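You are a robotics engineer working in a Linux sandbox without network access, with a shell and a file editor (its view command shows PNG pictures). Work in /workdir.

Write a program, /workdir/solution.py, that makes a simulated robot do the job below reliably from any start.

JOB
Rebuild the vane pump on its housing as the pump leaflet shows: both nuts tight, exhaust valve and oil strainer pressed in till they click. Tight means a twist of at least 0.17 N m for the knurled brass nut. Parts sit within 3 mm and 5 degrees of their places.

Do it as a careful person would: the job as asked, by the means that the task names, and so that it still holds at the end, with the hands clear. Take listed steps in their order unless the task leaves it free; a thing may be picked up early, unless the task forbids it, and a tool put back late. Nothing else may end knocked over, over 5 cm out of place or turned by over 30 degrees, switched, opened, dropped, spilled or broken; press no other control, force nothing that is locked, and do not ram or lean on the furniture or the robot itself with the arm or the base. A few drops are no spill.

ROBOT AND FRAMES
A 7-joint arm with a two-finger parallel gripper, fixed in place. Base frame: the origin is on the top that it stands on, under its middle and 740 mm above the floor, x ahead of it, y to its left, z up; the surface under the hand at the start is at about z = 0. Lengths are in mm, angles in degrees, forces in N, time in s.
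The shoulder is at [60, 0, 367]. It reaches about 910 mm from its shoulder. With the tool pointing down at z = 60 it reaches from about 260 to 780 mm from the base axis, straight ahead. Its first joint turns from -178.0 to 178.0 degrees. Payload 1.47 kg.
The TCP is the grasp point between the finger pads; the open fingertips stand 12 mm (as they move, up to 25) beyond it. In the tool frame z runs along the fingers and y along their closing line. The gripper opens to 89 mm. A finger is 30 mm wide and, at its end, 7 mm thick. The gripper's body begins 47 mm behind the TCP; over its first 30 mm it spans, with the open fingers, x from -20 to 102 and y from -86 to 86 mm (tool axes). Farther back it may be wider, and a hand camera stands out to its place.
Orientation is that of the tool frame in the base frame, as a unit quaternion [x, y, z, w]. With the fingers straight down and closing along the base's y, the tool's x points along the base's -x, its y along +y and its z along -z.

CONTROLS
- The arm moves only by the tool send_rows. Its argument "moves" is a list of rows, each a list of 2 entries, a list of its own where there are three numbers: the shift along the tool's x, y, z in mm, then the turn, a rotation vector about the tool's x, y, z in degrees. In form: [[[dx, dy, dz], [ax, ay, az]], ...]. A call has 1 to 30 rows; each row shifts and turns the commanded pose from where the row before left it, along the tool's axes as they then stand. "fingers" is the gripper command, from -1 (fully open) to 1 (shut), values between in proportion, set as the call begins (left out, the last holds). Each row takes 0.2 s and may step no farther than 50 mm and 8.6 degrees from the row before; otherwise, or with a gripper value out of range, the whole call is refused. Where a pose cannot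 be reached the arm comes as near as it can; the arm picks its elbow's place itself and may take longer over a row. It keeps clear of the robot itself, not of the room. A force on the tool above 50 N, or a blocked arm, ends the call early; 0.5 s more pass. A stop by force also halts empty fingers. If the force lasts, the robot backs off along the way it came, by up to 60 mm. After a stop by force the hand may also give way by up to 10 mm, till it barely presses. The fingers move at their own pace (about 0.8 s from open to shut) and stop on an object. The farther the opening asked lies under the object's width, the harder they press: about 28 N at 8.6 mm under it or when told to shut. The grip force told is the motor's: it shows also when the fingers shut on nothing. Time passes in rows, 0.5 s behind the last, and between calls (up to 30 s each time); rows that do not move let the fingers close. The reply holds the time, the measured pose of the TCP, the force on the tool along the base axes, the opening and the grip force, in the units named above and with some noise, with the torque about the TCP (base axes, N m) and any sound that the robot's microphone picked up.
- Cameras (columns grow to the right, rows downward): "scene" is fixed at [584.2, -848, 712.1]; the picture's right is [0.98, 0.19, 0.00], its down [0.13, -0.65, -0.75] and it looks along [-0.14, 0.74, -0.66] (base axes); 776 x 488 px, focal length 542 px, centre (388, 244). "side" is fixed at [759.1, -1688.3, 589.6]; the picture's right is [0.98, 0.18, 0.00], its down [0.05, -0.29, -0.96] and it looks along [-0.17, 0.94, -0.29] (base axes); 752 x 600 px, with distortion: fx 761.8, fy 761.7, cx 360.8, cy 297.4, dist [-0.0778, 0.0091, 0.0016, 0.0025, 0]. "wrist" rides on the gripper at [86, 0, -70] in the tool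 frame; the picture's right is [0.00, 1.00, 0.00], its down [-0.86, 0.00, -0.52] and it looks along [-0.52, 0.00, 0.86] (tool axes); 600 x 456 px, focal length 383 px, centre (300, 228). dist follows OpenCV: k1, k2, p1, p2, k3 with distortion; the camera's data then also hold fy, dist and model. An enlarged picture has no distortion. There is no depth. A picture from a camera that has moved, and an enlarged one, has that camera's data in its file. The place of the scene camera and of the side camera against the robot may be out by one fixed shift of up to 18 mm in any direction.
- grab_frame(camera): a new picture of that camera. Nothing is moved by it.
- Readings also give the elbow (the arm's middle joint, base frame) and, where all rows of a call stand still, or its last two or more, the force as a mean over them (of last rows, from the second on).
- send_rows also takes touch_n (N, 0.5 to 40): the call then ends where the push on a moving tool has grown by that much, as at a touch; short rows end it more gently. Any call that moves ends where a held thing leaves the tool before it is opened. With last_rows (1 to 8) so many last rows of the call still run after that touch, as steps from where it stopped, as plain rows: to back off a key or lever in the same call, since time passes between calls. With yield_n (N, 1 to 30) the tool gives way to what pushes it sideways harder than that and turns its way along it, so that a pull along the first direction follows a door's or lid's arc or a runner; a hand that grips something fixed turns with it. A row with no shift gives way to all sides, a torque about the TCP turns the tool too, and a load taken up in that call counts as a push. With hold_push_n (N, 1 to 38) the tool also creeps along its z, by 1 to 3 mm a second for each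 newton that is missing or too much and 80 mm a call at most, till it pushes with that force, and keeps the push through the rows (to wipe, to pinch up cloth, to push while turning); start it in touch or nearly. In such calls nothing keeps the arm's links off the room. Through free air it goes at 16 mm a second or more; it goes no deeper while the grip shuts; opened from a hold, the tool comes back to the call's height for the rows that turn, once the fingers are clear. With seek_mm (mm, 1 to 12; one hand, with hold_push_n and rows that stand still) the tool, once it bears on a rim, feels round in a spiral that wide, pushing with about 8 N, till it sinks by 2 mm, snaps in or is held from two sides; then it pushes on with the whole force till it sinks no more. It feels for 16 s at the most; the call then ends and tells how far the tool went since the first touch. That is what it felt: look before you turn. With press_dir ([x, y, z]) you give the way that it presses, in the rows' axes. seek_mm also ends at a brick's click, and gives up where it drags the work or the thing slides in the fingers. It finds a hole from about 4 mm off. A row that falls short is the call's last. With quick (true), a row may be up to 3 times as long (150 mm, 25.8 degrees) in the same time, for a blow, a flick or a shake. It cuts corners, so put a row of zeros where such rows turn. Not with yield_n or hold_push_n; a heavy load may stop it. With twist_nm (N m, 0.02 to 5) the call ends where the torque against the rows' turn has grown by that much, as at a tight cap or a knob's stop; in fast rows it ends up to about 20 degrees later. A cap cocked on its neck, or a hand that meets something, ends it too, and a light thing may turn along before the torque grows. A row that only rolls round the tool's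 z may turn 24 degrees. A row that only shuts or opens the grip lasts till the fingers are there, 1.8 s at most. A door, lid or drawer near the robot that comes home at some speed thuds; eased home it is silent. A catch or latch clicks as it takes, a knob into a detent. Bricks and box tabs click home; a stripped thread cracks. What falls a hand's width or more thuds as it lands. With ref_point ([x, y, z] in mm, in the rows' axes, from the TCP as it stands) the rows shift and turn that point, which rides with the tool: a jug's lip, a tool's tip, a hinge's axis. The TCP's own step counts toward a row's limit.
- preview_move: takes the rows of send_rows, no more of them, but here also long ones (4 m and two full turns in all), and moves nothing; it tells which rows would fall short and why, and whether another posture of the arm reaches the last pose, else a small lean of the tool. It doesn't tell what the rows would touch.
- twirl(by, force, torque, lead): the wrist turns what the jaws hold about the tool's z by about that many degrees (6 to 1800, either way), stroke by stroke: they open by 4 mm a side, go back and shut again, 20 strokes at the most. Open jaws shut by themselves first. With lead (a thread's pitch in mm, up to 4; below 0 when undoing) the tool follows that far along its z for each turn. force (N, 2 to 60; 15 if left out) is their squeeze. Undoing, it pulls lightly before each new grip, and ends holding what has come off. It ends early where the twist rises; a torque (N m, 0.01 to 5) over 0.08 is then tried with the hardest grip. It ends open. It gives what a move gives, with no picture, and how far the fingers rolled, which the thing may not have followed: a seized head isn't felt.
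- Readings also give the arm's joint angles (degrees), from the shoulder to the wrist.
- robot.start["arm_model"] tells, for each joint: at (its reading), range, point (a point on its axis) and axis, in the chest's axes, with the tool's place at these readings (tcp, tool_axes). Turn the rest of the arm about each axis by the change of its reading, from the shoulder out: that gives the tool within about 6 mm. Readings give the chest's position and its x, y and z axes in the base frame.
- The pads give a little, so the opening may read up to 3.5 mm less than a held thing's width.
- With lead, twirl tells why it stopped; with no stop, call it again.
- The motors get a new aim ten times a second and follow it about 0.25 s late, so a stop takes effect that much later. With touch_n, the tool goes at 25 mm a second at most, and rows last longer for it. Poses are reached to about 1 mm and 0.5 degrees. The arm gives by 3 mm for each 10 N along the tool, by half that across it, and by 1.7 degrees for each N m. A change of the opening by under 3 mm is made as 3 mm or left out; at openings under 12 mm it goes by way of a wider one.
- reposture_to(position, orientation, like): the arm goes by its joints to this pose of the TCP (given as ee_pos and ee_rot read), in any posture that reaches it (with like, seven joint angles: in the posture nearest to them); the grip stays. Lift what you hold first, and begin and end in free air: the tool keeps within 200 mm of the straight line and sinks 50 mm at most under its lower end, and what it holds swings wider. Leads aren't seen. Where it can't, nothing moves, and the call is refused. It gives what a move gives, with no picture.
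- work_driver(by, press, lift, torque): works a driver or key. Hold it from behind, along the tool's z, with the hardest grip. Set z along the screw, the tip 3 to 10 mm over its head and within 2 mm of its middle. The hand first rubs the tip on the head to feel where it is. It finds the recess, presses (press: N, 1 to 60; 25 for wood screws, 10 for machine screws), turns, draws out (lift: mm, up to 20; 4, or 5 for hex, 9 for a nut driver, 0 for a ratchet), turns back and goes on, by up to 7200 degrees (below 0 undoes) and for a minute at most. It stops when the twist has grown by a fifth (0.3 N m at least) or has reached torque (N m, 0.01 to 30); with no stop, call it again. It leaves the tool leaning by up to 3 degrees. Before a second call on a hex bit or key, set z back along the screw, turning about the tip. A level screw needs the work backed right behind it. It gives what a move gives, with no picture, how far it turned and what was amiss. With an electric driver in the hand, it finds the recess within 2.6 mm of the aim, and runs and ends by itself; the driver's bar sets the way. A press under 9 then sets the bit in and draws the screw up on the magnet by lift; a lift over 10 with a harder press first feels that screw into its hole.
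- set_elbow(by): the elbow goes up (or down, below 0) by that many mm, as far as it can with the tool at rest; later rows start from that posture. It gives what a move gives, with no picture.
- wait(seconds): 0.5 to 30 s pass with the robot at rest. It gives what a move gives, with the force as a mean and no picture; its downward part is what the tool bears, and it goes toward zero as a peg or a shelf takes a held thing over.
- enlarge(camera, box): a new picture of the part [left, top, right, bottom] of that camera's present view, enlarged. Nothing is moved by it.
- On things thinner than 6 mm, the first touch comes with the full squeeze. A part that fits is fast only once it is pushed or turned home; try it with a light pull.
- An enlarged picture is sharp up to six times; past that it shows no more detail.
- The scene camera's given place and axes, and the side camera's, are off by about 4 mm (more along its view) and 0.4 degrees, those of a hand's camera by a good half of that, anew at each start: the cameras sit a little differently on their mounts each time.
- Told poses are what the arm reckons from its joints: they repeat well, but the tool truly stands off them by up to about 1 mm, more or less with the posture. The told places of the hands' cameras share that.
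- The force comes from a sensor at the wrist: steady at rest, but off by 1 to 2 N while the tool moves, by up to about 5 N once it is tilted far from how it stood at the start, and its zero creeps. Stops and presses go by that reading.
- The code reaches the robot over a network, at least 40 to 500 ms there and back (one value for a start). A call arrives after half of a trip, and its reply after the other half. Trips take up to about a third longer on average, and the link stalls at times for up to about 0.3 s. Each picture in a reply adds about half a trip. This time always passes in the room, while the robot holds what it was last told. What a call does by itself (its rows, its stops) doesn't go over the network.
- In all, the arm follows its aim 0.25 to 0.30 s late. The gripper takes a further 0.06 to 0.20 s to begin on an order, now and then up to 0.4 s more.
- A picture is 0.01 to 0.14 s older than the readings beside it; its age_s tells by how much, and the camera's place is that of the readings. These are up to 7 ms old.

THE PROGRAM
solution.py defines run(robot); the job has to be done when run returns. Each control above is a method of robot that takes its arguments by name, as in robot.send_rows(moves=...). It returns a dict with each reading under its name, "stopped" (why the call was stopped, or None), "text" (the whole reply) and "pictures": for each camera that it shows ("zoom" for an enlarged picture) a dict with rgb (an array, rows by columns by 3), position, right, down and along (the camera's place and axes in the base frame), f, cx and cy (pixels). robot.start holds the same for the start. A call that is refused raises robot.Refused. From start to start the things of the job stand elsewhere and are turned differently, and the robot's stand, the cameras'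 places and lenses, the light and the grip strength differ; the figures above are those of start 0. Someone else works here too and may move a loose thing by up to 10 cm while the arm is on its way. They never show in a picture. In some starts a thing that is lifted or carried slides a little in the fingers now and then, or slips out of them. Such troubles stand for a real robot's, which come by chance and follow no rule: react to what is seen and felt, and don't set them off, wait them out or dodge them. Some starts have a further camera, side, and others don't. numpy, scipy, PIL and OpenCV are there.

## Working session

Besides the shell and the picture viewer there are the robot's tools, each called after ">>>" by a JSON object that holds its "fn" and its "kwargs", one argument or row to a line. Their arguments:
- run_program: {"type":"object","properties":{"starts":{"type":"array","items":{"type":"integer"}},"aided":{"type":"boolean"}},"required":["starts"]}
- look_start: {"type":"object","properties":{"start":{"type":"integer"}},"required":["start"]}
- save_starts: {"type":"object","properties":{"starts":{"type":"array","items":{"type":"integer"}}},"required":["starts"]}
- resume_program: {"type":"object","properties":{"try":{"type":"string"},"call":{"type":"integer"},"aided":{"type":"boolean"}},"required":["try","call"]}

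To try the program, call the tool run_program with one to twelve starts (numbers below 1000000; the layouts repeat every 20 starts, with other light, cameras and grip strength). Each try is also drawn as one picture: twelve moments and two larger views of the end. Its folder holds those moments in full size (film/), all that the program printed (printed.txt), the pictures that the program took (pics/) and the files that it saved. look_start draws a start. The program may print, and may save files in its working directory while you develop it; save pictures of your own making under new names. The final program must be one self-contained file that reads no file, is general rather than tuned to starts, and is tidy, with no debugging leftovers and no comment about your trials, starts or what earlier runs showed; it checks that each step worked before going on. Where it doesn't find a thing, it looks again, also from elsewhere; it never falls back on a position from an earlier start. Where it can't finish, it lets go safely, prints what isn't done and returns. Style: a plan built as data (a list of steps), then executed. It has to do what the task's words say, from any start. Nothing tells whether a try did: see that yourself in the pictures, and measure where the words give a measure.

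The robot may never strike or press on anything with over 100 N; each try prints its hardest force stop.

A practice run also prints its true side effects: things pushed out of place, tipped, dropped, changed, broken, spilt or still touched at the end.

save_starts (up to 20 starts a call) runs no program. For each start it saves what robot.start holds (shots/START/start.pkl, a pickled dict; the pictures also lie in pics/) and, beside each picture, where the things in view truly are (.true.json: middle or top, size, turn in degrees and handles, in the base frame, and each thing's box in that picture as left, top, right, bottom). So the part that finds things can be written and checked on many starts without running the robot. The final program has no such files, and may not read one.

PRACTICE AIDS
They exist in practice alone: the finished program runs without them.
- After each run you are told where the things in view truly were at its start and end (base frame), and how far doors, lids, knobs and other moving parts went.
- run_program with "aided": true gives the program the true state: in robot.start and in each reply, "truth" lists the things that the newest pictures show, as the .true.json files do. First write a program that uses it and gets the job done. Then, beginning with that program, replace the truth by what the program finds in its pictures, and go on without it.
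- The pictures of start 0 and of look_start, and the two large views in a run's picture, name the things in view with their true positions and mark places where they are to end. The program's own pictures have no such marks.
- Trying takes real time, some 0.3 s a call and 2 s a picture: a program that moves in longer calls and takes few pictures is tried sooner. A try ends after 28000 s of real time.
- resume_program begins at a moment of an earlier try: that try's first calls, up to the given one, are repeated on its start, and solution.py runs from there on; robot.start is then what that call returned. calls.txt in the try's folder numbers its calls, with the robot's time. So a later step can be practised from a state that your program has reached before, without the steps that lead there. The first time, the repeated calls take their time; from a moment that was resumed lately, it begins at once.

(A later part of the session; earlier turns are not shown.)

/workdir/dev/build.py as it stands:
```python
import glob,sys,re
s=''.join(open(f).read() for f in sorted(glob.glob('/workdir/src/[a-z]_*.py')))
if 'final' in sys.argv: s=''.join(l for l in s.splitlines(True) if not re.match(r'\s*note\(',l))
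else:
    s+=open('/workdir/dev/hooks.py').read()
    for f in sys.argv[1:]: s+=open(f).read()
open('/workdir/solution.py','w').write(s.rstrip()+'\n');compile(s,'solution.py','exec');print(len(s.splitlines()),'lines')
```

```bash
cd /workdir; sed -n 136,186p src/f_arm.py; cat src/i_work.py src/z_run.py
```

```text
    def ease(self):
        """Takes the strain out of the arm where it still bears on something."""
        if np.linalg.norm(self.force) > 6:
            give = self.aim[:3, :3] @ (self.force @ self.aim[:3, :3] * COMPLIANCE)
            self.follow([shifted(self.aim, give)] * 3)
            self.take_in(self.reading)

    def rest(self, rows=3):
        self.follow([self.aim] * rows)

    def open_to(self, width):
        rows = 3 + int(abs(width - self.opening) / 18) + 3 * (min(width, self.opening) < 12)
        self.follow([self.aim] * rows, fingers=float(np.clip(1 - 2 * width / FULL_OPENING, -1, 1)))

    def coordinates(self, frame, roll):
        """Azimuth, distance and height round the shoulder, lean, and the heading that suits this wrist roll."""
        lean, heading = split(frame)
        azimuth = self.kinematics.azimuth(frame)
        distance = np.linalg.norm((frame[:3, 3] - self.kinematics.shoulder)[:2])
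        return np.array([azimuth, distance, frame[2, 3], *(turn(-EZ * azimuth) @ lean),
                         azimuth - roll + wrap(heading - azimuth + roll)])

    def frame_at(self, coordinates):
        azimuth, distance, height, *lean, heading = coordinates
        position = (*(self.kinematics.shoulder[:2] + polar(distance, azimuth)), height)
        return tool_pose(position, heading, turn(EZ * azimuth) @ lean)

    def routes(self, goal, roll):
        """Ways to a goal that swing round the shoulder, from the lowest to the highest."""
        ends = self.coordinates(self.aim, self.joints[6]), self.coordinates(goal, roll)
        lowest = max(ends[0][2], ends[1][2])
        for height in [None, lowest] + [z for z in (130, 190, 260, 340, 420) if z > lowest + 20]:
            for drawn_in in (False, True) if height else (False,):
                vias = [end.copy() for end in ends] if height else []
                for via in vias:
                    via[2] = height
                    if drawn_in:
                        via[1], via[3:6] = np.clip(via[1], 300, 520), via[3:6] / 3
                stops, frames = [ends[0], *vias, ends[1]], []
                for a, b in zip(stops, stops[1:]):
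                    change = abs(b - a)
                    length = np.linalg.norm([np.radians(change[0]) * max(a[1], b[1]), *change[1:3]])
                    lean = np.radians(max(np.linalg.norm(a[3:6]), np.linalg.norm(b[3:6])))
                    angle = change[6] + np.linalg.norm(change[3:6]) + lean * change[0]
                    count = int(np.ceil(max(length / 30, angle / 8.3) - 1e-6))
                    frames += [self.frame_at(a + (b - a) * (i + 1) / count) for i in range(count)]
                yield frames or [goal]

    def room(self, frame, obstacles, load):
        """The least distance of the hand and its load from the bench and all on it."""
        hand = hand_at(self.opening)
# ---------------------------------------------------------------- handling the parts

class Handler:
    """Picks parts up, carries them and sets them down.

    spot is where the part in work was last known to be; misses are the tool poses at which picks have failed.
    """

    def __init__(self, finder):
        self.finder, self.eyes, self.arm, self.bench = finder, finder.eyes, finder.arm, finder.bench
        self.kind = self.grasp = self.spot = None
        self.misses = []

    @property
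    def frame(self):
        """The pose of the held part."""
        return self.arm.tool @ self.grasp.hold

    def rise(self, height, speed=80.0):
        self.arm.move(shifted(self.arm.aim, EZ * height), speed)

    def has_failed(self, tool):
        return sum(np.linalg.norm((tool - miss)[:3, 3]) < 15 and abs(tool[:3, 1] @ miss[:3, 1]) > 0.94 for miss in self.misses) > 1

    def approach(self, part, grasps):
        """Brings the open hand over a part for the first of these grasps that the arm can get to."""
        obstacles = self.bench.obstacles()
        for grasp in islice((grasp for grasp in grasps if not self.has_failed(grasp.tool_for(part.frame))), 10):
            tool = grasp.tool_for(part.frame)
            if abs(self.arm.opening - grasp.opening) > 3:
                self.arm.open_to(grasp.opening)
            try:
                self.arm.travel(shifted(tool, EZ * HOVER), obstacles, onward=[tool])
            except NoWay:
                continue
            note('grasp', part.kind.name, grasp.grip.width, carry(grasp.hold, grasp.grip.point), 'pick', np.linalg.norm(split(tool)[0]), split(tool)[1], 'place', np.linalg.norm(split(grasp.tool_for(grasp.goal))[0]), split(grasp.tool_for(grasp.goal))[1])
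            return grasp
        raise NoWay(f"the hand cannot get at the {part.kind.name}")

    def confirm(self, part):
        """Takes a last look at a part from just above it and gives it as it lies now."""
        kind = part.kind
        view = self.eyes.screened(self.eyes.snap(part.middle, kind.shape.radius + 15))
        self.bench.forget(part)
        if part.sure and view.shows(part.skin).mean() < 0.6:
            return part
        seen = best_of(settle(view, kind, frame) for frame in [part.frame] + best_matches(view, kind.shape, [part.frame], 6))
        note('hover', seen.middle, seen.middle - part.middle, seen.quality)
        if seen.quality < 0.9:
            rivals = [other for other in self.finder.spot_all(view, lookalikes(kind))
                      if not part.sure or abs(other.middle[2] - part.middle[2]) < 1]
            rival = best_of([seen] + rivals)
            if rival.quality > max(BELIEVABLE, seen.quality + 0.05) and not seen.lies_like(rival):
                note('rival', rival.kind.name, rival.middle, rival.kind.rest_of(rival.frame), rival.quality)
                self.bench.add(rival)
                raise Trouble(f"the {kind.name} lies otherwise than it seemed")
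        if seen.quality < BELIEVABLE - 0.1 * part.sure:
            raise Trouble(f"the {kind.name} is not where it was seen")
        if not part.lies_like(seen, 7):
            self.bench.add(seen)
            raise Trouble(f"the {kind.name} has moved")
        return seen

    def reach_down(self, part, grasps):
        """Lowers the fingers beside a part; gives the part as it lies and the grasp that was chosen."""
        arm = self.arm
        self.spot = part.middle
        grasp = self.approach(part, grasps)
        part = self.confirm(part)
        tool = grasp.tool_for(part.frame)
        tips = carry(tool, hand_at(grasp.opening).corners)[:, 2].min()
        overlap = part.skin[:, 2].max() - tips
        arm.move(shifted(tool, EZ * (overlap + 5)), 60)
        if not arm.follow(arm.straight(arm.corrected(tool), 12) + [arm.corrected(tool)] * 2, touch_n=4):
            if arm.tool[2, 3] - tool[2, 3] > 1.2:
                self.misses.append(tool)
                raise Trouble(f"the fingers met something beside the {part.kind.name}")
        if overlap < 4.5:
            arm.alight()
        return part, grasp

    def pick(self, part, grasps):
        arm = self.arm
        part, grasp = self.reach_down(part, grasps)
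        point = carry(inverse(arm.tool) @ part.frame, grasp.grip.point) * (1, 0, 1)
        hold = shifted(grasp.hold, point - carry(grasp.hold, grasp.grip.point))
        self.kind, self.grasp = part.kind, Grasp(grasp.grip, hold, grasp.goal)
        arm.open_to(grasp.grip.width - 10)
        note('gripped', arm.opening, arm.reading['grasp_force'], arm.force, 'err', (arm.tool - grasp.tool_for(part.frame))[:3, 3])
        if not self.holding():
            self.misses.append(arm.tool)
            arm.open_to(grasp.opening)
            raise Trouble(f"the fingers did not close on the {part.kind.name} as they should")
        if part.kind.flat and part.floor > self.bench.floor_at(part.middle) + 4:
            self.bench.posts.append(part.middle + 0.8 * (part.skin - part.middle) - EZ * np.ptp(part.skin[:, 2]))
        free = shifted(arm.aim, EZ * 12)
        arm.glide(arm.straight(free, 25) + arm.straight(shifted(arm.aim, EZ * HOVER), 80, free))
        self.check_grip()

    def shove(self, part, shoves):
        """Pushes a part along the floor and looks where it has got to."""
        arm = self.arm
        seen, grasp = self.reach_down(part, shoves)
        stroke, start = (grasp.goal - part.frame)[:3, 3], arm.tool
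        arm.feel(shifted(arm.aim, stroke), 20, 8)
        note('shoved', stroke, (arm.tool - start)[:3, 3], arm.force)
        self.spot = seen.middle + (arm.tool - start)[:3, 3]
        arm.move(shifted(arm.aim, EZ - 4 * unit(stroke)), 20)
        self.rise(HOVER)
        self.finder.look_again(part.kind, self.spot)

    def holding(self):
        return self.grasp is not None and -3.6 < self.arm.opening - self.grasp.grip.width < 1.6

    def check_grip(self):
        self.spot = self.frame[:3, 3]
        if not self.holding():
            raise Trouble(f"the {self.kind.name} has left the fingers")

    def carry_over(self, rise):
        tool = self.grasp.tool_for(self.grasp.goal)
        try:
            self.arm.travel(shifted(tool, EZ * rise), self.bench.obstacles(), (self.kind.shape, self.grasp.hold), [tool])
        finally:
            self.check_grip()

    def measure_hold(self, view=None):
        """Fits the held part in a picture, allowing for its having slid where enough of it shows beside the pads."""
        grasp, shape = self.grasp, self.kind.shape
        view = view or self.eyes.snap(carry(self.frame, shape.middle), shape.radius + 15)
        axes = view.tool[:3, :3]

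        def fitted(sink, ways, slack, reach):
            frame = shifted(view.tool @ grasp.hold, -EZ * sink)
            lever = frame[:3, :3] @ -grasp.grip.point
            basis = np.block([[ways, np.radians(np.cross(axes.T, lever)).T], [np.zeros((3, 3)), axes]])
            frame = fit([view], shape, frame, basis * slack, reach)
            return agreement(view, shape, frame), inverse(view.tool) @ frame

        quality, hold = fitted(0, axes, (0.5, 0.15, 0.3, 0.05, 0.1, 0.5), 1.0)
        note('held', carry(hold, grasp.grip.point) - carry(grasp.hold, grasp.grip.point), turn_vector(hold @ inverse(grasp.hold)), quality)
        if quality < 0.85 and (self.kind.flat or self.kind.round):
            ways = np.column_stack([np.cross(axes[:, 1], EZ), axes[:, 1], EZ])
            slid = max((fitted(sink, ways, (0.5, 0.15, 2, 0.05, 5, 1), 2.0) for sink in (0, 3, 6, 9, -3)), key=lambda match: match[0])
            note('  slid?', carry(slid[1], grasp.grip.point) - carry(grasp.hold, grasp.grip.point), turn_vector(slid[1] @ inverse(grasp.hold)), slid[0])
            if slid[0] > max(quality + 0.12, 0.6):
                quality, hold = slid
        if quality > 0.45:
            grasp.hold = hold
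        view.screens.append((shape, view.tool @ grasp.hold))

    def lower(self, start, way, touch):
        """Goes down from a tool pose by that far, or till it meets something; slow at first and at last."""
        frames, gone = [], 0.0
        while gone < way:
            gone += 3.0 if 15 < gone < way - 9 else 1.0
            frames.append(shifted(start, -EZ * min(gone, way)))
        self.arm.follow(frames + frames[-1:], touch_n=touch)

    def descend(self, tool, height, touch):
        """Goes down to a tool pose, feeling its way from a little above that height over it."""
        above = shifted(tool, EZ * (height + 9))
        self.arm.move(above, 60)
        self.lower(self.arm.corrected(above), height + 9, touch)
        note('  lower', (self.arm.tool - tool)[:3, 3], self.arm.force, bool(self.arm.reading['stopped']))

    def release(self):
        self.arm.ease()
        if self.grasp:
            self.spot = self.frame[:3, 3]
            self.arm.open_to(self.grasp.opening)
            self.grasp = None

    def free_spots(self, part):
        """Places on the bare bench, in easy reach and with room for the hand, nearest first."""
        bench = self.bench
        bare = ndimage.binary_closing(bench.bare_cells(self.eyes.overview()))
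        cells = np.rint((bench.obstacles(but=part).points[:, :2] - bench.cells[0, 0, :2]) / bench.CELL).astype(int)
        bare[tuple(cells.clip(0, len(bare) - 1).T[::-1])] = False
        room = ndimage.distance_transform_edt(bare) * bench.CELL - part.kind.shape.radius
        reach = bench.distances(self.arm.kinematics.shoulder)
        cost = bench.distances(part.middle) / 4 + abs(reach - 470).clip(60) - 4 * room.clip(0, 60)
        cost[room < 15] = np.inf
        while np.isfinite(cost.min()):
            place = bench.cells.reshape(-1, 3)[cost.argmin()]
            cost[bench.distances(place) < 110] = np.inf
            yield place

    def restage(self, planner):
        """Brings a part to where it is easier to take, turned further upright if that can be done."""
        part = planner.part
        grasps = planner.staging_grasps(list(islice(self.free_spots(part), 6)))
        note('restage', part.rest, [part.kind.rest_of(g.goal)[0] for g in grasps[:1]])
        try:
            self.pick(part, grasps)
        except NoWay:
            try:
                return self.shove(part, planner.shoves())
            finally:
                self.bench.forget(part)
        return self.set_down()

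    def set_down(self):
        kind = self.kind
        self.carry_over(HOVER)
        self.measure_hold()
        self.descend(shifted(self.grasp.tool_for(self.grasp.goal), -EZ * 2.2), 5, 1.5)
        self.release()
        self.rise(HOVER)
        self.finder.look_again(kind, self.spot)

    def put_away(self):
        """Sets the held part down on the bench, the way up that it was to be let go."""
        kind, goal = self.kind, self.grasp.goal
        for place, yaw in product(islice(self.free_spots(Part(kind, self.frame)), 3), (0, 60, -60, 120, -120)):
            self.grasp.goal = kind.grounded(turn(EZ * yaw) @ goal[:3, :3], place, 0.0)
            try:
                return self.set_down()
            except NoWay:
                if not self.grasp:
                    return None
        raise NoWay(f"there is no place to set the {kind.name} down")

    def get_clear(self):
        """Draws the hand up out of the work and sets down what it still holds."""
        arm = self.arm
        arm.ease()
        if not self.holding():
            self.release()
        lowest = carry(arm.tool, hand_at(arm.opening).corners)[:, 2].min()
        if self.grasp:
            lowest = min(lowest, carry(self.frame, self.kind.shape.skin)[:, 2].min())
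        clear = STUD_TOP + 25 if np.linalg.norm((arm.tool - self.bench.pump)[:2, 3]) < 90 else HOVER + 10
        if lowest < clear - 3:
            self.rise(clear - lowest, 30 if self.grasp else 60)
        if self.grasp:
            self.put_away()

    def withdraw(self):
        self.release()
        self.get_clear()

    def stand_back(self):
        """Lets go of anything still held, on whatever is under it, and lifts the hand well clear."""
        if self.holding():
            self.lower(self.arm.aim, self.arm.aim[2, 3], 2)
        self.withdraw()
        self.rise(max(0.0, 200 - self.arm.aim[2, 3]))


# ---------------------------------------------------------------- fitting the parts

FIRMEST = 44.0


@dataclass
class Step:
    """A part and its seat in the pump's frame.

    mouth is how far above its seat the part first meets the pump; proud, how far above its
    seat it stops by itself; drop, how far above that it is let go, for the fingers' sake.
    finish is what is done to it from there. straddle is the opening at which the fingertips
    can press on it. host is the fitted part that takes it, where that is not the housing.
    """
    kind: Kind
    seat: tuple
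    mouth: float
    proud: float = 0.0
    drop: float = 0.0
    straddle: float = 0.0
    finish: Callable = None
    host: Kind = None

    @property
    def carried(self):
        """How far above its seat the part is carried."""
        return self.proud + self.drop


class Fitter:
    """Carries out the steps. pump is the pump's pose as last seen from close by."""
    TRIES = 12

    def __init__(self, robot, kinds):
        self.robot, self.arm = robot, Arm(robot)
        self.bench = Bench(self.arm.kinematics.shoulder)
        self.eyes = Eyes(robot, self.arm, self.bench)
        self.finder = Finder(self.eyes, kinds)
        self.hand = Handler(self.finder)
        self.pump = None

    def seat_of(self, step):
        """A step's seat in the pump's frame, following its host's play; a round part's x axis points outward."""
        for part in self.bench.fitted:
            if part.kind is step.host:
                host = inverse(self.bench.pump) @ part.frame
                return pose(host[:3, 3] * (1, 1, 0), yaw=wrap(bearing(host[:3, 0]), 180)) @ pose(step.seat)
        return pose(step.seat, yaw=bearing(step.seat) * step.kind.round)

    def measure_pump(self, view):
        assembly = self.bench.assembly()
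        frame = fit([view], assembly, self.bench.pump, (0.7, 0.7, 0.3, 0, 0, 0.2), 1.8)
        note('pump', (frame - self.bench.pump)[:3, 3], turn_vector(frame @ inverse(self.bench.pump))[2], agreement(view, assembly, frame))
        self.pump = frame if agreement(view, assembly, frame) > 0.45 else self.bench.pump

    def planner_for(self, part, step):
        seat = self.bench.pump @ self.seat_of(step)
        around = self.bench.floor_at(carry(self.bench.pump, at_height([(0, 20), (0, 40)], 0.0))).min()
        return Planner(self.arm.kinematics, self.bench, part, shifted(seat, EZ * step.carried), max(seat[2, 3], around), self.rise_for(step))

    @staticmethod
    def rise_for(step):
        """How far above its goal a part is clear of the studs."""
        return max(HOVER, STUD_TOP + 22 - step.seat[2] - step.carried - step.kind.shape.skin[:, 2].min())

    def fetch(self, step):
        """Takes the step's part in a grasp that can fit it, setting it down in between if need be."""
        for _ in range(5):
            part = self.finder.find(step.kind, self.hand.spot)
            planner = self.planner_for(part, step)
            try:
                return self.hand.pick(part, planner.fitting_grasps())
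            except NoWay:
                self.hand.restage(planner)
        raise Trouble(f"the {step.kind.name} cannot be taken the right way")

    def height(self, step):
        """How far the held part is above its seat."""
        middle = step.kind.shape.middle
        return carry(self.hand.frame, middle)[2] - carry(self.pump @ self.seat_of(step), middle)[2]

    def insert(self, step):
        """Brings the held part over the pump and lowers it; where it is stopped short, feels for the way in."""
        arm, hand, grasp = self.arm, self.hand, self.hand.grasp
        hand.carry_over(self.rise_for(step))
        view = self.eyes.snap(carry(hand.frame, step.kind.shape.middle) - EZ * 25, 62)
        hand.measure_hold(view)
        self.measure_pump(view)
        past = 0.0 if step.drop else 1.2
        tool = grasp.tool_for(self.pump @ inverse(self.bench.pump) @ grasp.goal)
        hand.descend(shifted(tool, -EZ * past), step.mouth - step.carried + past, 3.5)
        worm, seek = partial(arm.worm, 7), partial(arm.seek, force=4)
        for remedy in (worm, hand.measure_hold, worm, partial(seek, 2.5), worm, partial(seek, 4), hand.measure_hold):
            if not self.is_down(step):
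                remedy()
                note('  remedy', getattr(remedy, 'func', remedy).__name__, self.height(step), arm.force)
            if not self.is_down(step):
                hand.lower(arm.aim, self.height(step) - step.carried + past, 3.5)
        note('  down', self.height(step) - step.carried, (arm.tool - tool)[:3, 3], arm.force)
        if not self.is_down(step):
            raise Trouble(f"the {step.kind.name} does not go in")

    def is_down(self, step):
        self.hand.check_grip()
        return self.height(step) < step.carried + 1.3

    def fingertips_over(self, point, heading, opening):
        """The upright tool pose with the fingertips at a point of the pump's frame."""
        return tool_pose(carry(self.pump, point) + EZ * tip_length(opening), heading)

    def fingertip_height(self):
        return self.arm.tool[2, 3] - tip_length(self.arm.opening) - self.pump[2, 3]

    def reach_for(self, point, opening, headings):
        """Brings the empty hand, upright, with its fingertips to a point of the pump's frame."""
        arm, obstacles = self.arm, self.bench.obstacles()
        self.hand.withdraw()
        arm.open_to(opening)
        for heading in headings:
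            tool = self.fingertips_over(point, heading, opening)
            with suppress(NoWay):
                if obstacles.hand_room(hand_at(opening), tool) > 1:
                    arm.travel(shifted(tool, EZ * max(10, STUD_TOP + 25 - point[2])), obstacles, onward=[tool])
                    return arm.move(tool, 50)
        raise Trouble("there is no room for the hand at the pump")

    def touch_top(self, step, height):
        """Lowers the fingertips onto a part that stands up to that height above its seat."""
        arm = self.arm
        headings = bearing(self.pump[:3, 0]) + np.array([0, 180, 30, 210, -30, 150])
        headings = sorted(headings, key=lambda heading: abs(wrap(heading - arm.kinematics.azimuth(self.pump))) > 90)
        self.reach_for(carry(self.seat_of(step), step.kind.face + EZ * (height + 4.5)), step.straddle, headings)
        arm.feel(shifted(arm.aim, -EZ * (height + 6)), 7, 3)

    def press_flush(self, step):
        """Pushes the seal into its recess."""
        self.touch_top(step, step.proud + 1)
        for force in (26, FIRMEST):
            self.arm.bear(force)
            note('press', force, self.fingertip_height(), self.arm.force)
            if self.fingertip_height() < HOUSING.solids[0].high + 1.2:
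                return
        raise Trouble("the seal does not go flush")

    def tighten(self, step):
        """Runs a nut down its thread till the twist is well over what counts as tight."""
        arm = self.arm
        headings = arm.kinematics.azimuth(self.pump) + np.array([40, 0, 80])
        self.reach_for(np.add(step.seat, EZ * (step.proud + 7)), 35, headings)
        for _ in range(8):
            reply = arm.take_in(self.robot.twirl(by=1800, force=15, torque=NUT_TWIST, lead=NUT_LEAD))
            note('twirl', self.fingertip_height(), arm.joints, arm.opening, arm.force)
            if "torque asked for" in (reply["stopped"] or ""):
                return
            if self.fingertip_height() < step.seat[2] + 2:
                break
        raise Trouble("the nut does not come tight")

    def press_in(self, step):
        """Pushes a plug home till it clicks: in the grip, and if that is not enough, with the shut fingers."""
        arm = self.arm
        if self.hand.holding():
            arm.bear(FIRMEST, lambda: arm.clicked or self.height(step) < -2)
            note('push', self.height(step), arm.force, arm.opening, arm.clicked)
        if not arm.clicked:
            self.touch_top(step, step.proud)
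            arm.bear(FIRMEST, lambda: arm.clicked)
            note('press', self.fingertip_height(), arm.force, arm.clicked)
        if not arm.clicked and abs(self.fingertip_height() - step.seat[2] - step.kind.face[2] + 0.5) > 0.7:
            raise Trouble(f"the {step.kind.name} does not click")

    def sight(self, view, step, height):
        """The step's part, if the view shows it at that height above its seat."""
        kind, seat = step.kind, shifted(self.seat_of(step), EZ * height)
        view.screens[1:] = [(kind.shape, self.pump @ seat)]
        self.measure_pump(view)
        view.screens[1:] = [(self.bench.assembly(), self.pump), (SHAFT, self.pump)]
        frame = fit([view], kind.crown, self.pump @ seat, (1, 1, 0.2, 0, 0, 2), 1.5)
        found = inverse(self.pump) @ frame
        error, quality = change_between(seat, found), agreement(view, kind.crown, frame)
        coloured = kind is STRAINER or colour_share(view, kind.crown, kind.tint, frame) > 0.3
        note('sight', height, error, quality, colour_share(view, kind.crown, kind.tint, frame))
        if quality > 0.5 and coloured and np.linalg.norm(error[:3]) < 2.5:
            return Part(kind, self.bench.pump @ found, quality - 0.1 * np.linalg.norm(error[:3]))
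        return None

    def inspect(self, step):
        """The step's part at or above its seat, as seen from where the hand is or else from either side."""
        point, radius = carry(self.pump @ self.seat_of(step), step.kind.shape.middle), max(45, step.kind.shape.radius + 12)
        across = bearing(self.pump[:3, 1])
        for side in (None, across, across + 180):
            view = self.eyes.snap(point, radius) if side is None else self.eyes.look(point, radius, 220, [side])
            if part := best_of(filter(None, (self.sight(view, step, height) for height in {0, step.proud}))):
                return part
        stuck = filter(None, (self.sight(view, step, height) for height in np.arange(2, step.mouth + 1, 2)))
        return best_of(part for part in stuck if part.quality > 0.55)

    def rise_of(self, part, step):
        return part.frame[2, 3] - self.bench.pump[2, 3] - step.seat[2]

    def carry_out(self, step):
        """Does a step, trying again after a mishap, till the part is seen at its seat."""
        hand = self.hand
        hand.spot, self.pump = self.bench.pump[:3, 3], self.bench.pump
        brought = finished = False
        for _ in range(self.TRIES):
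            try:
                hand.get_clear()
                part = self.inspect(step) if brought else None
                if part and self.rise_of(part, step) < 1.5 and (finished or not step.finish):
                    return self.bench.fitted.append(part)
                finished = False
                if not part:
                    note('fetch', brought)
                    brought = False
                    self.fetch(step)
                    brought, self.arm.clicked = True, False
                    self.insert(step)
                elif self.rise_of(part, step) > step.proud + 1.5:
                    note('TAMP', self.rise_of(part, step))
                    self.touch_top(step, self.rise_of(part, step))
                    self.arm.bear(12)
                if step.finish:
                    step.finish(self, step)
                hand.release()
                finished = True
            except (Trouble, self.robot.Refused) as trouble:
                print(f"Trying again: {trouble}.")
                note('TROUBLE', trouble)
                self.finder.fallen.add(step.kind)
        raise Trouble(f"the {step.kind.name} could not be fitted")


# ---------------------------------------------------------------- the plan

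def stage(rotor, ring, vane, level, height, drop):
    return [Step(rotor, (0, 0, level), mouth=SHAFT_TOP - level, straddle=24),
            Step(ring, (0, 0, level), mouth=STUD_TOP - level, straddle=66),
            *(Step(vane, (x, 0, level), mouth=height, drop=drop, host=rotor) for x in (-19.9, 19.9))]


def make_plan():
    """The leaflet's steps, in its order."""
    return [Step(SEAL, (0, 0, 28), mouth=SHAFT_TOP - 28, proud=5.2, drop=5.3, straddle=17.5, finish=Fitter.press_flush),
            *stage(TALL_ROTOR, TALL_RING, BROWN_VANE, level=34, height=26, drop=13.8),
            Step(PLATE, (0, 0, 60), mouth=STUD_TOP - 60, drop=4.2, straddle=40),
            *stage(SHORT_ROTOR, SHORT_RING, GREEN_VANE, level=66, height=16, drop=11.1),
            Step(COVER, (0, 0, 82), mouth=STUD_TOP - 82, straddle=40),
            *(Step(WASHER, (*stud, 90), mouth=STUD_TOP - 90, drop=8.2, straddle=9) for stud in STUDS),
            *(Step(NUT, (*stud, 91.6), mouth=STUD_TOP - 91.6, proud=5.5, straddle=9, finish=Fitter.tighten) for stud in STUDS),
            Step(STRAINER, (*STRAINER_PORT, 90), mouth=7, proud=4.6, finish=Fitter.press_in, host=COVER),
            Step(VALVE, (*VALVE_PORT, 90), mouth=7, proud=4.6, finish=Fitter.press_in, host=COVER)]


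def execute(fitter, plan):
    """Does the steps in their order; gives those that are left undone."""
    left = list(plan)
    try:
        fitter.finder.take_stock()
        while left:
            note('=====', left[0].kind.name, fitter)
            fitter.carry_out(left[0])
            left.pop(0)
    except (Trouble, Missing, fitter.robot.Refused) as trouble:
        print(f"Giving up: {trouble}.")
    return left


def run(robot):
    plan = make_plan()
    fitter = Fitter(robot, [step.kind for step in plan])
    left = execute(fitter, plan)
    for leave in (fitter.hand.get_clear, fitter.hand.stand_back):
        with suppress(Trouble, robot.Refused):
            leave()
    print(f"Not done: {', '.join(step.kind.name for step in left)}." if left else "The pump is rebuilt.")
```

```bash
cd /workdir; cat src/g_world.py; cat dev/hooks.py
```

```text
# ---------------------------------------------------------------- finding the parts

BELIEVABLE = 0.55
FARTHEST = 880.0


class Missing(Exception):
    """A thing is nowhere on the bench."""


class Part:
    """view is the picture in which it was last seen; sure, whether two pictures agree on how it lies."""

    def __init__(self, kind, frame, quality=1.0, view=None, sure=False):
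        self.kind, self.frame, self.quality, self.view, self.sure = kind, frame, quality, view, sure

    @property
    def rank(self):
        return self.quality + self.sure

    @property
    def middle(self):
        return carry(self.frame, self.kind.shape.middle)

    @property
    def skin(self):
        return carry(self.frame, self.kind.shape.skin)

    @property
    def floor(self):
        return self.skin[:, 2].min()

    @property
    def rest(self):
        return self.kind.rest_of(self.frame)[0]

    @property
    def tilt(self):
        """The angle by which it is off its nearest rest, as when it leans on something."""
        return self.kind.rest_of(self.frame)[1]

    def lies_like(self, other, tolerance=3.0):
        if other.kind is not self.kind or np.linalg.norm(other.middle - self.middle) > tolerance:
            return False
        if self.kind.round:
            return angle_between(self.frame[:3, 2], other.frame[:3, 2]) < 15
        return any(np.linalg.norm(change_between(self.frame @ twin, other.frame)[3:]) < 15 for twin in self.kind.twins)


def best_of(parts):
    return max(parts, key=lambda part: part.rank, default=None)


class Bench:
    """What is known to stand on the bench."""
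    CELL = 6.0

    def __init__(self, shoulder):
        self.stand = stand_clouds(shoulder)
        self.pump = self.tray = self.leaflet = self.fence = None
        self.loose, self.fitted, self.posts = [], [], []
        self.cells = at_height(grid(shoulder[:2] - 900, shoulder[:2] + 900, self.CELL), 0.0)

    def leaflet_points(self):
        face = np.vstack([grid(6 - LEAFLET_HALF, LEAFLET_HALF - 6, 12.0).reshape(-1, 2), rectangle(*LEAFLET_HALF, step=5.0)])
        foot = rectangle(LEAFLET_HALF[0], LEAFLET_FOOT / 2, (0, LEAFLET_FOOT / 2), 6.0)
        return carry(self.leaflet, np.vstack([carry(LEAFLET_SLOPE, at_height(face, 0.0)), at_height(foot, 2.0)]))

    def obstacles(self, but=None):
        posts = self.posts + [carry(self.tray, holder.skin) for holder in HOLDERS]
        groups = [(points, 8) for points in self.stand]
        groups += [(post, 0) for post in posts if not but or np.linalg.norm((post.mean(0) - but.skin.mean(0))[:2]) > 8]
        groups += [(carry(self.pump, shape.skin), 0) for shape in (HOUSING, CASTING, SHAFT)]
        groups += [(part.skin, 0) for part in self.loose + self.fitted if part is not but]
        return Obstacles(groups + [(carry(self.tray, TRAY.skin), 0), (self.leaflet_points(), 3)], self.fence)

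    def stack_top(self):
        layers = [part for part in self.fitted if part.kind in lookalikes(PLATE)]
        return max((carry(part.frame, part.kind.face)[2] for part in layers), default=HOUSING.solids[0].high)

    def screen(self):
        """All that is big enough to hide a loose part."""
        clouds = [column(BASE.loops[0], 0, BASE.high)]
        for margin, top in ((3, CASTING.solids[0].high), (0, self.stack_top())):
            ears = np.vstack([arc(stud, 8.85 + margin)[::3] for stud in STUDS])
            clouds += [column(loop, 0, top) for loop in (ears, arc(BODY_CENTRE, BODY_RADIUS + margin)[::6])]
        return Screen([*(carry(self.pump, points) for points in clouds), self.stand[0], self.leaflet_points(),
                       carry(self.tray, column(TRAY.solids[0].loops[0], 0, TRAY_TOP))])

    def assembly(self):
        """The pump as far as it is built: base, studs, shaft and the uppermost layer."""
        body, base, *posts = HOUSING.solids
        top = self.stack_top()
        uppermost = [Placed(solid, inverse(self.pump) @ part.frame) for part in self.fitted
                     if part.skin[:, 2].max() > top - 2 and (part.kind.flat or part.kind.round) for solid in part.kind.shape.solids]
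        if top > body.high:
            body = Prism([eared_outline()], body.low, top - 1)
            body.sharp_edges = join_edges([])
        return Shape(body, base, *posts, *uppermost)

    def floor_at(self, points):
        """Height of the bench, the tray, the housing's base or the pump under each point."""
        floors = np.zeros(np.shape(points)[:-1])
        slabs = [(BASE, self.pump), (TRAY.solids[0], self.tray), (HOUSING.solids[0], self.pump)]
        slabs += [(part.kind.shape.solids[0], part.frame) for part in self.fitted if part.kind.flat]
        for slab, frame in slabs:
            local = carry(inverse(frame), points)
            over = slab.inside(at_height(local[..., :2], slab.high - 1))
            floors = np.maximum(floors, over * (slab.high + frame[2, 3]))
        return floors

    def props_up(self, part):
        """Whether a part stands off the floor as if it lay or leant on something."""
        lift = part.floor - self.floor_at(part.skin[::7]).min()
        return lift > -2.5 and (lift > 3 or np.radians(part.tilt) * part.kind.shape.radius > 1.5)

    def cells_in(self, view, border=3):
        seen = view.holds(view.project(self.cells), border)
        seen[seen] = view.shows(self.cells[seen] + EZ * TRAY_TOP)
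        return seen

    def bare_cells(self, view):
        """The cells in which a view shows the bare bench."""
        bare = self.cells_in(view)
        bare[bare] = view.sample(cv2.medianBlur(np.uint8(view.tinted(BENCH)), 3), self.cells[bare])
        return bare

    def distances(self, point):
        return np.linalg.norm(self.cells[..., :2] - point[:2], axis=2)

    def forget(self, part):
        self.loose = [other for other in self.loose if other is not part]

    def add(self, part):
        """Notes a loose part, unless a fitted one or one that was seen better is in its place."""
        def overlaps(other):
            return np.linalg.norm(other.middle - part.middle) < 0.9 * min(other.kind.shape.radius, part.kind.shape.radius)
        rivals = [other for other in self.loose if overlaps(other)]
        if not any(map(overlaps, self.fitted)) and all(other.rank < part.rank for other in rivals):
            self.loose = [other for other in self.loose if other not in rivals] + [part]


def likeness(view, kind, frame):
    """How well a picture bears out a part in this pose, from 0 to 1."""
    points = carry(frame, kind.shape.skin[::5])
    shown = min(1.0, view.holds(view.project(points)).mean() + 0.25 * kind.flat, view.shows(points).mean() + 0.25)
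    return agreement(view, kind.shape, frame) * min(1.0, 0.4 + 1.5 * colour_share(view, kind.shape, kind.tint, frame)) * shown ** 2


def settle(view, kind, frame):
    """Fits a part that lies still near a pose."""
    doubt = 0.0
    if kind.flat:
        free = fit([view], kind.shape, frame, (5, 5, 8, 0, 0, 4))
        top, rise = carry(free, kind.face), free[2, 3] - frame[2, 3]
        frame, doubt = shifted(free, view.ground(view.project(top), top[2] - rise) - top), (rise / 14) ** 2
    frame = fit([view], kind.shape, frame, (3, 3, 0.05, 0, 0, 6))
    return Part(kind, frame, max(0.0, likeness(view, kind, frame) - doubt), view)


def cross_check(part, view):
    """The part as its own view and another one show it together."""
    kind = part.kind
    frames = [part.frame] + best_matches(view, kind.shape, [part.frame], 3)
    other = best_of(settle(view, kind, frame) for frame in frames)
    quality = np.sqrt(part.quality * other.quality) - (np.linalg.norm(other.middle - part.middle) / 9) ** 2
    between = nudged(part.frame, change_between(part.frame, other.frame) / 2)
    return Part(kind, fit([view, part.view], kind.shape, between, (1, 1, 0.05, 0, 0, 3)), quality, view, True)


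def leant(view, part):
    """Fits a part that may lean on something, with its lowest point on the same floor."""
    kind, parts = part.kind, []
    for way in [np.zeros(3), *level_ways(range(0, 360, 90))]:
        frame = kind.grounded(turn(14 * way) @ part.frame[:3, :3], part.middle, part.floor)
        for reach in (0.12 * kind.shape.radius + 1, 1.5):
            middle = carry(frame, kind.shape.middle) if reach == 1.5 else part.middle
            height = carry(kind.grounded(frame[:3, :3], middle, part.floor), kind.shape.middle)[2]
            frame = kind.grounded(frame[:3, :3], view.ground(view.project(middle), height), part.floor)
            frame = fit([view], kind.shape, frame, (4, 4, 1, 8, 8, 6), reach)
        parts.append(Part(kind, frame, likeness(view, kind, frame) - 0.1, view))
    return best_of(parts)


def triangulated(part, other):
    """A part that leans or lies on something, from its readings in two views."""
    kind, views, parts = part.kind, [other.view, part.view], []
    rays = np.column_stack([seen.middle - seen.view.eye for seen in (part, other)])
    lengths = np.linalg.lstsq(rays * (1, -1), other.view.eye - part.view.eye, rcond=None)[0]
    middle = (part.view.eye + other.view.eye + rays @ lengths) / 2
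    for seen in (part, other):
        frame = shifted(seen.frame, middle - seen.middle)
        for reach in (4, 2, 1):
            frame = fit(views, kind.shape, frame, (2, 2, 2, 8, 8, 8), reach)
        quality = np.sqrt(np.prod([likeness(view, kind, frame) for view in views])) - 0.1
        parts.append(Part(kind, frame, quality, other.view, True))
    return best_of(parts)


def spot(view, kind, bench, anyhow=False):
    """Parts of a kind that a view may show; with anyhow, also those that have fallen and lie oddly."""
    marks = []
    if kind.circles:
        centres = circle_centres(view, kind.circles, kind.face[2] + kind.perch * (1 - anyhow / 2))
        marks += [(centre, kind.face, [0]) for centre in centres]
    if anyhow or not kind.circles:
        rests = range(bool(kind.circles), len(kind.rests))
        marks += [(centre, kind.shape.middle, rests) for centre in blob_centres(view, kind.tint, kind.shape.radius)]
    for centre, mark, rests in marks:
        floors = set(bench.floor_at(centre + at_height(rectangle(8, 8, step=20), 0.0)).round())
        if kind.perch:
            perched = kind.flat or TRAY_TOP in floors
            floors = ({kind.perch} if perched else set()) | (floors if anyhow else set())
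        parts = []
        for floor, rest in product(floors, rests):
            frames = [kind.resting(rest, centre, floor, yaw) for yaw in kind.yaws(rest)]
            frames = [shifted(frame, view.ground(view.project(centre), carry(frame, mark)[2]) - carry(frame, mark))
                      for frame in frames]
            if mark is not kind.face or colour_share(view, kind.shape, kind.tint, frames[0]) > 0.2:
                frames = best_matches(view, kind.shape, frames, 2 if mark is kind.face else 8, 1 if kind.flat else 3)
                parts += [settle(view, kind, frame) for frame in frames]
        yield from parts
        parts.sort(key=lambda part: -part.quality)
        if anyhow and parts and 0.12 < parts[0].quality < 0.7:
            yield from (part for part in (leant(view, level) for level in parts[:2]) if part.tilt > 3)


def sift(view, parts):
    """The believable ones of these parts; of those that overlap in the view, the best."""
    kept = []
    for part in sorted(parts, key=lambda part: -part.rank - 0.2 * part.kind.flat):
        taken = [view.project(np.vstack([other.skin, other.middle])) for other in kept]
        gaps = [np.linalg.norm(pixels - view.project(part.middle), axis=1).min() for pixels in taken]
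        if part.quality > BELIEVABLE and min(gaps, default=np.inf) > 5 * view.scale(part.middle):
            kept.append(part)
    return kept


class Eyes:
    """Takes pictures, and moves the hand's camera to where it can."""

    def __init__(self, robot, arm, bench):
        self.robot, self.arm, self.bench = robot, arm, bench
        self.wrist, self.scene = (Camera(robot.start["pictures"][name]) for name in ("wrist", "scene"))

    def overview(self):
        return View(self.robot.grab_frame(camera="scene")["pictures"]["scene"], self.scene)

    def snap(self, point, radius):
        """An enlarged picture from the hand's camera of all within radius of a point."""
        lens = self.robot.start["pictures"]["wrist"]
        size = np.array(lens["rgb"].shape[1::-1])
        local = carry(inverse(self.arm.tool @ CAMERA), point)
        centre = local[:2] / local[2] * lens["f"] + (lens["cx"], lens["cy"])
        half = size / 2 * np.clip(radius / local[2] * lens["f"] / (size[1] / 2), 1 / 6, 1)
        centre = centre.clip(half, size - half)
        box = np.rint([*(centre - half), *(centre + half)]).astype(int).tolist()
        picture = self.robot.enlarge(camera="wrist", box=box)["pictures"]["zoom"]
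        view = View(picture, self.wrist)
        view.screens.append((hand_at(self.arm.opening), view.tool))
        self.arm.agree_with(view.tool)
        return view

    def viewpoints(self, point, distance, sides, slant):
        """Tool poses that show a point from a distance, best first; sides are the bearings to look along."""
        kinematics, screen, options = self.arm.kinematics, self.bench.screen(), []
        around = point + CORNERS * (7, 7, 1.5) + EZ * TRAY_TOP * (point[2] < 1)
        for way, angle in product(range(0, 360, 20), range(8, 60, 10)):
            frame = tool_pose((0, 0, 0), way + 180, np.cross(-EZ, at_height(polar(angle - 19, way), 0.0)))
            eye = point - distance * np.array([*polar(np.sin(np.radians(angle)), way), -np.cos(np.radians(angle))])
            frame = shifted(frame, eye - (frame @ CAMERA)[:3, 3])
            roll = wrap(kinematics.azimuth(frame) - way - 180)
            astray = max(0.0, np.linalg.norm((frame - self.bench.pump)[:2, 3]) - 300)
            if abs(roll) < 160 and astray < 300 and kinematics.within_reach(frame):
                cost = 4 * abs(angle - slant) + astray + 0.3 * abs(roll - self.arm.joints[6])
                cost += 3 * min((abs(wrap(way - side)) for side in sides), default=0) + 500 * screen.hides(around, eye).mean()
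                options.append((cost, frame))
        return [frame for _, frame in sorted(options, key=lambda option: option[0])]

    def look(self, point, radius, distance, sides=(), slant=28.0):
        obstacles, hand = self.bench.obstacles(), hand_at(self.arm.opening)
        roomy = (frame for frame in self.viewpoints(point, distance, sides, slant) if obstacles.hand_room(hand, frame) > 20)
        for frame in islice(roomy, 16):
            try:
                self.arm.travel(frame, obstacles)
            except NoWay:
                continue
            return self.snap(point, radius)
        raise NoWay("there is no place to look from")

    def screened(self, view):
        view.screens.append((self.bench.screen(), np.eye(4)))
        return view


class Finder:
    """Looks for the things of the job and keeps the bench's lists up to date; fallen are the kinds that may lie anyhow."""

    def __init__(self, eyes, kinds):
        self.eyes, self.arm, self.bench, self.kinds = eyes, eyes.arm, eyes.bench, kinds
        self.promise, self.fallen = None, set()

    def find_fixtures(self):
        """Finds housing, tray, leaflet and bench."""
        bench, view = self.bench, self.eyes.overview()
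        base, score = find_base(view, view.ground(view.size / 2), 500)
        bench.pump = base
        bench.tray, tray_score = find_tray(view, base[:3, 3], 400)
        bench.leaflet, leaflet_score = find_leaflet(view, base[:3, 3], 420)
        note('fixtures', score, tray_score, leaflet_score)
        if min(score, tray_score, leaflet_score) < 0.35:
            raise Trouble("housing, tray and leaflet are not all to be seen")
        self.outline_bench(view)
        self.measure_housing()
        error = (carry(bench.pump, (*BASE.loops[0].mean(0), 0)) - base[:3, 3]) * (1, 1, 0)
        bench.tray, bench.leaflet = shifted(bench.tray, error), shifted(bench.leaflet, error)
        self.eyes.scene.error[:3] += error @ view.told[:3, :3]
        self.outline_bench(view)
        corners = carry(bench.leaflet, [EX * side * (LEAFLET_HALF[0] - 50) for side in (-1, 1)])
        bench.tray = self.measure_fixture(TRAY, bench.tray, [bench.tray[:3, 3]])
        bench.leaflet = self.measure_fixture(LEAFLET, bench.leaflet, sorted(corners, key=np.linalg.norm))

    def measure_fixture(self, shape, frame, points):
        """Improves the pose of tray or leaflet by a look at one of these points; printed lines are left out."""
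        for point in points:
            with suppress(NoWay):
                view = self.eyes.look(point, 160, 430)
                view.tone = cv2.morphologyEx(view.tone, cv2.MORPH_CLOSE, np.ones((7, 7)))
                better = fit([view], shape, frame, (6, 6, 0, 0, 0, 2), 12)
                note('fixture', change_between(frame, better), agreement(view, shape, better))
                if agreement(view, shape, better) > 0.5:
                    return better
        return frame

    def outline_bench(self, view):
        """Finds the edges of the bench top, and how promising each place on it is in a search for parts."""
        bench = self.bench
        bare = ndimage.binary_opening(bench.bare_cells(view), iterations=2)
        patches, _ = ndimage.label(bare)
        bench.fence = Fence(bench.cells[patches == np.bincount(patches[bare]).argmax()])
        x, y, _ = np.moveaxis(carry(inverse(bench.leaflet), bench.cells), -1, 0)
        reach = bench.distances(self.arm.kinematics.shoulder)
        free = (reach > 115) & (reach < FARTHEST) & ~((abs(x) < LEAFLET_HALF[0]) & (y > 0))
        free &= (bench.fence.room(bench.cells) > 0) & (bench.distances(bench.pump[:3, 3]) > 45)
        self.promise = free * np.where(ndimage.binary_erosion(bare, iterations=3), 0.15, 1.0)

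    def measure_housing(self):
        """Fits the housing from four sides, which also tells how the hand's camera sits on its mount."""
        bench, eyes = self.bench, self.eyes
        views = [eyes.look(carry(bench.pump, EZ * 40), 120, 380)]
        frames = [bench.pump @ pose(yaw=yaw + half) for yaw in range(-9, 10, 3) for half in (0, 180)]
        frames = [fit(views, HOUSING, frame, (5, 5, 5, 0, 0, 3), 4) for frame in best_matches(views[0], HOUSING, frames, 40)]
        bench.pump = max(frames, key=lambda frame: agreement(views[0], HOUSING, frame))
        if agreement(views[0], HOUSING, bench.pump) < 0.5:
            raise Trouble("the housing is not where it seemed to be")
        sides = self.arm.kinematics.azimuth(bench.pump) + 180 + np.copysign(1, self.arm.joints[6]) * np.array([-140, -50, 50, 140])
        for side, distance, slant in zip(sides, (210, 260, 210, 260), (18, 38, 38, 18)):
            views.insert(0, eyes.look(carry(bench.pump, EZ * 55), 70, distance, [side], slant))
        for reach in (12, 3):
            on_bench = shifted(bench.pump, -EZ * bench.pump[2, 3])
            bench.pump = fit(views, HOUSING, on_bench, (5, 5, 0, 0, 0, 2), reach, (3, 3, 4, 0.4, 0.4, 0.4))
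        note('housing', eyes.wrist.error, bench.pump[:3, 3], turn_vector(bench.pump), np.array([agreement(w, HOUSING, bench.pump) for w in views]))
        if np.median([agreement(view, HOUSING, bench.pump) for view in views]) < 0.5:
            raise Trouble("the views of the housing do not agree")
        note('shaft', max(range(-90, 90, 5), key=lambda y: sum(agreement(view, SHAFT, bench.pump @ pose(yaw=y)) for view in views[:4])))

    def spot_all(self, view, kinds, anyhow=True):
        return [part for kind in kinds for part in spot(view, kind, self.bench, anyhow)]

    def note_parts(self, view, parts):
        bench = self.bench
        for part in sift(view, parts):
            in_pump = part.kind.flat and np.linalg.norm((part.frame - bench.pump)[:2, 3]) < 45
            in_reach = np.linalg.norm((part.middle - self.arm.kinematics.shoulder)[:2]) < FARTHEST
            if in_reach and not in_pump and bench.fence.room(part.middle) > 0:
                bench.add(part)
                note('  saw', part.kind.name, part.middle, part.rest, part.tilt, part.rank)

    def sweep(self, centre, distance=450.0, slant=28.0):
        """Views that between them cover the bench, beginning round a point."""
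        bench = self.bench
        wanted = self.promise * np.exp(-bench.distances(centre) / 130)
        for _ in range(45):
            if not wanted.any():
                return
            point = bench.cells.reshape(-1, 3)[ndimage.gaussian_filter(wanted, 0.15 * distance / bench.CELL).argmax()]
            nearest = bench.cells[wanted > 0][bench.distances(point)[wanted > 0].argmin()]
            wanted[bench.distances(nearest) < 35] = 0
            try:
                view = self.eyes.screened(self.eyes.look(point, 0.38 * distance, distance, slant=slant))
            except NoWay:
                wanted[bench.distances(point) < 80] = 0
                continue
            wanted[bench.cells_in(view, 42)] = 0
            yield view

    def survey(self):
        """Looks over the bench till every part of the job has been seen."""
        for view in islice(self.sweep(self.bench.pump[:3, 3]), 16):
            self.note_parts(view, self.spot_all(view, dict.fromkeys(self.kinds), anyhow=False))
            if not Counter(self.kinds) - Counter(part.kind for part in self.bench.loose if part.quality > 0.7):
                return

    def align_tray(self):
        """Turns the tray's frame so that its holders are under the parts that stand on it."""
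        bench = self.bench

        def held(tray):
            holders = carry(tray, [holder.middle for holder in HOLDERS])
            return sum(np.linalg.norm((holders - part.middle)[:, :2], axis=1).min() < 8 for part in bench.loose)

        bench.tray = max(bench.tray, bench.tray @ pose(yaw=180), key=held)

    def take_stock(self):
        """Finds the fixtures and the parts; if that fails, tries again with the arm swung to either side."""
        arm, start = self.arm, self.arm.aim
        for aside in (0, 20, -20):
            if aside:
                arm.move(shifted(arm.aim, EZ * (start - arm.aim)[2, 3]))
                arm.move(pose(yaw=aside) @ start, 120)
            with suppress(Trouble):
                self.find_fixtures()
                self.survey()
                return self.align_tray()
        raise Missing("housing, tray and leaflet are not all to be seen")

    def close_look(self, kind, point, sides=()):
        radius = kind.shape.radius + 35
        return self.eyes.screened(self.eyes.look(point, radius, 200 + 1.5 * radius, sides))

    def look_again(self, kind, point):
        view = self.close_look(kind, point)
        self.note_parts(view, self.spot_all(view, lookalikes(kind)))

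    def verify(self, part, lead):
        """Looks at a part from another side. The best reading of both views is sure if it has that lead on all others."""
        self.bench.forget(part)
        with suppress(NoWay):
            sides = bearing(part.middle - part.view.eye) + np.array([-120, -70, 70, 120])
            view = self.close_look(part.kind, part.middle, sides)
            parts = self.spot_all(view, lookalikes(part.kind))
            rivals = [other for other in parts if other.quality > 0.4 and np.linalg.norm(other.middle - part.middle) < 25]
            readings = [cross_check(part, view)] + [cross_check(other, part.view) for other in rivals]
            if best_of(readings).quality < 0.7 or best_of(readings).tilt > 3:
                free = [triangulated(part, other) for other in sorted(rivals, key=lambda other: -other.quality)[:4]
                        if other.kind is part.kind]
                readings = [other for other in readings if other.tilt < 3 or not free]
                readings += [other for other in free if self.bench.props_up(other) or not readings]
            best = best_of(readings)
            best.sure = all(other.lies_like(best) or other.quality <= best.quality - lead for other in readings)
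            note('  verify', best.kind.name, best.middle, best.rest, best.tilt, best.quality, best.sure)
            self.note_parts(view, parts + [best])

    def known(self, kind, least=0.0):
        return best_of(part for part in self.bench.loose if part.kind is kind and part.rank > least)

    def search(self, kind, near):
        """Searches outward from a point, from two heights, till a part of this kind is seen for sure."""
        for distance, slant in ((400, 28), (330, 8)):
            for view in self.sweep(near, distance, slant):
                self.note_parts(view, self.spot_all(view, lookalikes(kind)))
                if part := self.verified(kind):
                    return part
        raise Missing(f"no {kind.name} is to be seen")

    def verified(self, kind):
        """The best known part of a kind, looked at again unless it is plain how it lies."""
        for lead in (0.1, 0.1, 0.07, 0.04, 0.02, 0, 0):
            part = self.known(kind)
            if part is None or part.sure:
                return part
            in_the_open = np.linalg.norm((part.frame - self.bench.pump)[:2, 3]) > 110
            if kind.circles and part.quality > 0.8 and in_the_open and not part.rest and part.tilt < 1 and kind not in self.fallen:
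                return part
            self.verify(part, lead)
        return None

    def find(self, kind, near):
        """A loose part of this kind, seen well enough to plan a grasp."""
        return self.verified(kind) or self.search(kind, near)



# ======== DEV HOOKS
import time as _time, pickle as _pickle, traceback as _tb
np.set_printoptions(precision=2,suppress=True,linewidth=220)
_log=open('log.txt','w');_calls=open('rcalls.txt','w');_S=dict(n=0,t0=_time.time(),t=0,views=[])
def note(*a):
    if a and isinstance(a[-1],Fitter):
        f=a[-1];b=f.bench;a=a[:-1]
        _S.setdefault('states',{})[_S['n']]=dict(aim=f.arm.aim,error=f.eyes.wrist.error.copy(),serror=f.eyes.scene.error.copy(),wb=f.eyes.wrist.bench,sb=f.eyes.scene.bench,pump=b.pump,tray=b.tray,leaflet=b.leaflet,fence=vars(b.fence),posts=b.posts,bias=f.arm.bias,promise=np.float16(f.finder.promise),
            loose=[(p.kind.name,p.frame,p.quality,getattr(p.view,'call',None),p.sure) for p in b.loose],fitted=[(p.kind.name,p.frame,p.quality) for p in b.fitted])
        _pickle.dump(_S['states'],open('states.pkl','wb'))
    print(f"[{_S['n']} {_S['t']:.0f}s]",*[round(float(x),2) if isinstance(x,(float,np.floating)) else x for x in a],file=_log,flush=True)
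class _Spy:
    def __init__(s,r): s._r=r;s.start=r.start;s.Refused=r.Refused
    def __getattr__(s,name):
        def call(**k):
            _S['n']+=1
            kk={a:b for a,b in k.items() if a!='moves'}
            if 'moves' in k: kk['rows']=len(k['moves']);kk['sum']=np.sum(k['moves'],0).round(1).ravel().tolist()
            try: r=getattr(s._r,name)(**k)
            except s._r.Refused as e:
                print(_S['n'],name,kk,'REFUSED',e,file=_calls,flush=True);note('REFUSED',name,e);raise
            _S['t']=r.get('time_s',_S['t'])
            if r.get('truth'): _S['truth']=r['truth']
            skip=('stops so far','hardest press','taken','time_s','ee_','wrist_force','moment','opening','grasp_force','joint','elbow','chest','mean force')
            extra=[l for l in r['text'].split('\n') if not l.startswith(skip) and 'cx and cy' not in l]
            extra=' | '.join(extra).replace("the force on the tool changed by as much as was asked; the commanded pose now lies on the row's line, as far along as the tool got",'TOUCH')
            print(_S['n'],name,kk,*[r[x] for x in('ee_pos','wrist_force','moment','opening','grasp_force','joint angles') if x in r],extra,file=_calls,flush=True)
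            if extra and not extra.endswith('TOUCH') and not (name=='preview_move' and 'would fall' not in extra): note('  >',name,extra[:260])
            return r
        return call
_snap=Eyes.snap
def _snap2(self,point,radius):
    v=_snap(self,point,radius);v.call=_S['n'];_S['views'].append(dict(call=_S['n'],tool=self.arm.tool,opening=self.arm.opening,point=point,radius=radius,error=self.wrist.error.copy(),bench=self.wrist.bench,told=v.told,f=v.focal,c=v.centre,
        pump=self.bench.pump,tray=self.bench.tray,leaflet=self.bench.leaflet,loose=[(p.kind.name,p.frame) for p in self.bench.loose],fitted=[(p.kind.name,p.frame) for p in self.bench.fitted]))
    _pickle.dump(_S['views'],open('views.pkl','wb'));return v
Eyes.snap=_snap2
_run=run
def run(robot):
    if 'arm_model' in robot.start and not _S.get('resume'): _pickle.dump(robot.start,open('start.pkl','wb'))
    try: _run(_Spy(robot))
    except BaseException as e: note(_tb.format_exc());print("CRASH",repr(e)[:150])
    finally: note('real',round(_time.time()-_S['t0']),'cpu',round(_time.process_time()),'pics',len(_S['views']))
```

```bash
cd /workdir; python3 dev/build.py; python3 -c "import ast;ast.parse(open('solution.py').read())"; wc solution.py
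```

```text
2437 lines
  2437  13927 123682 solution.py
```

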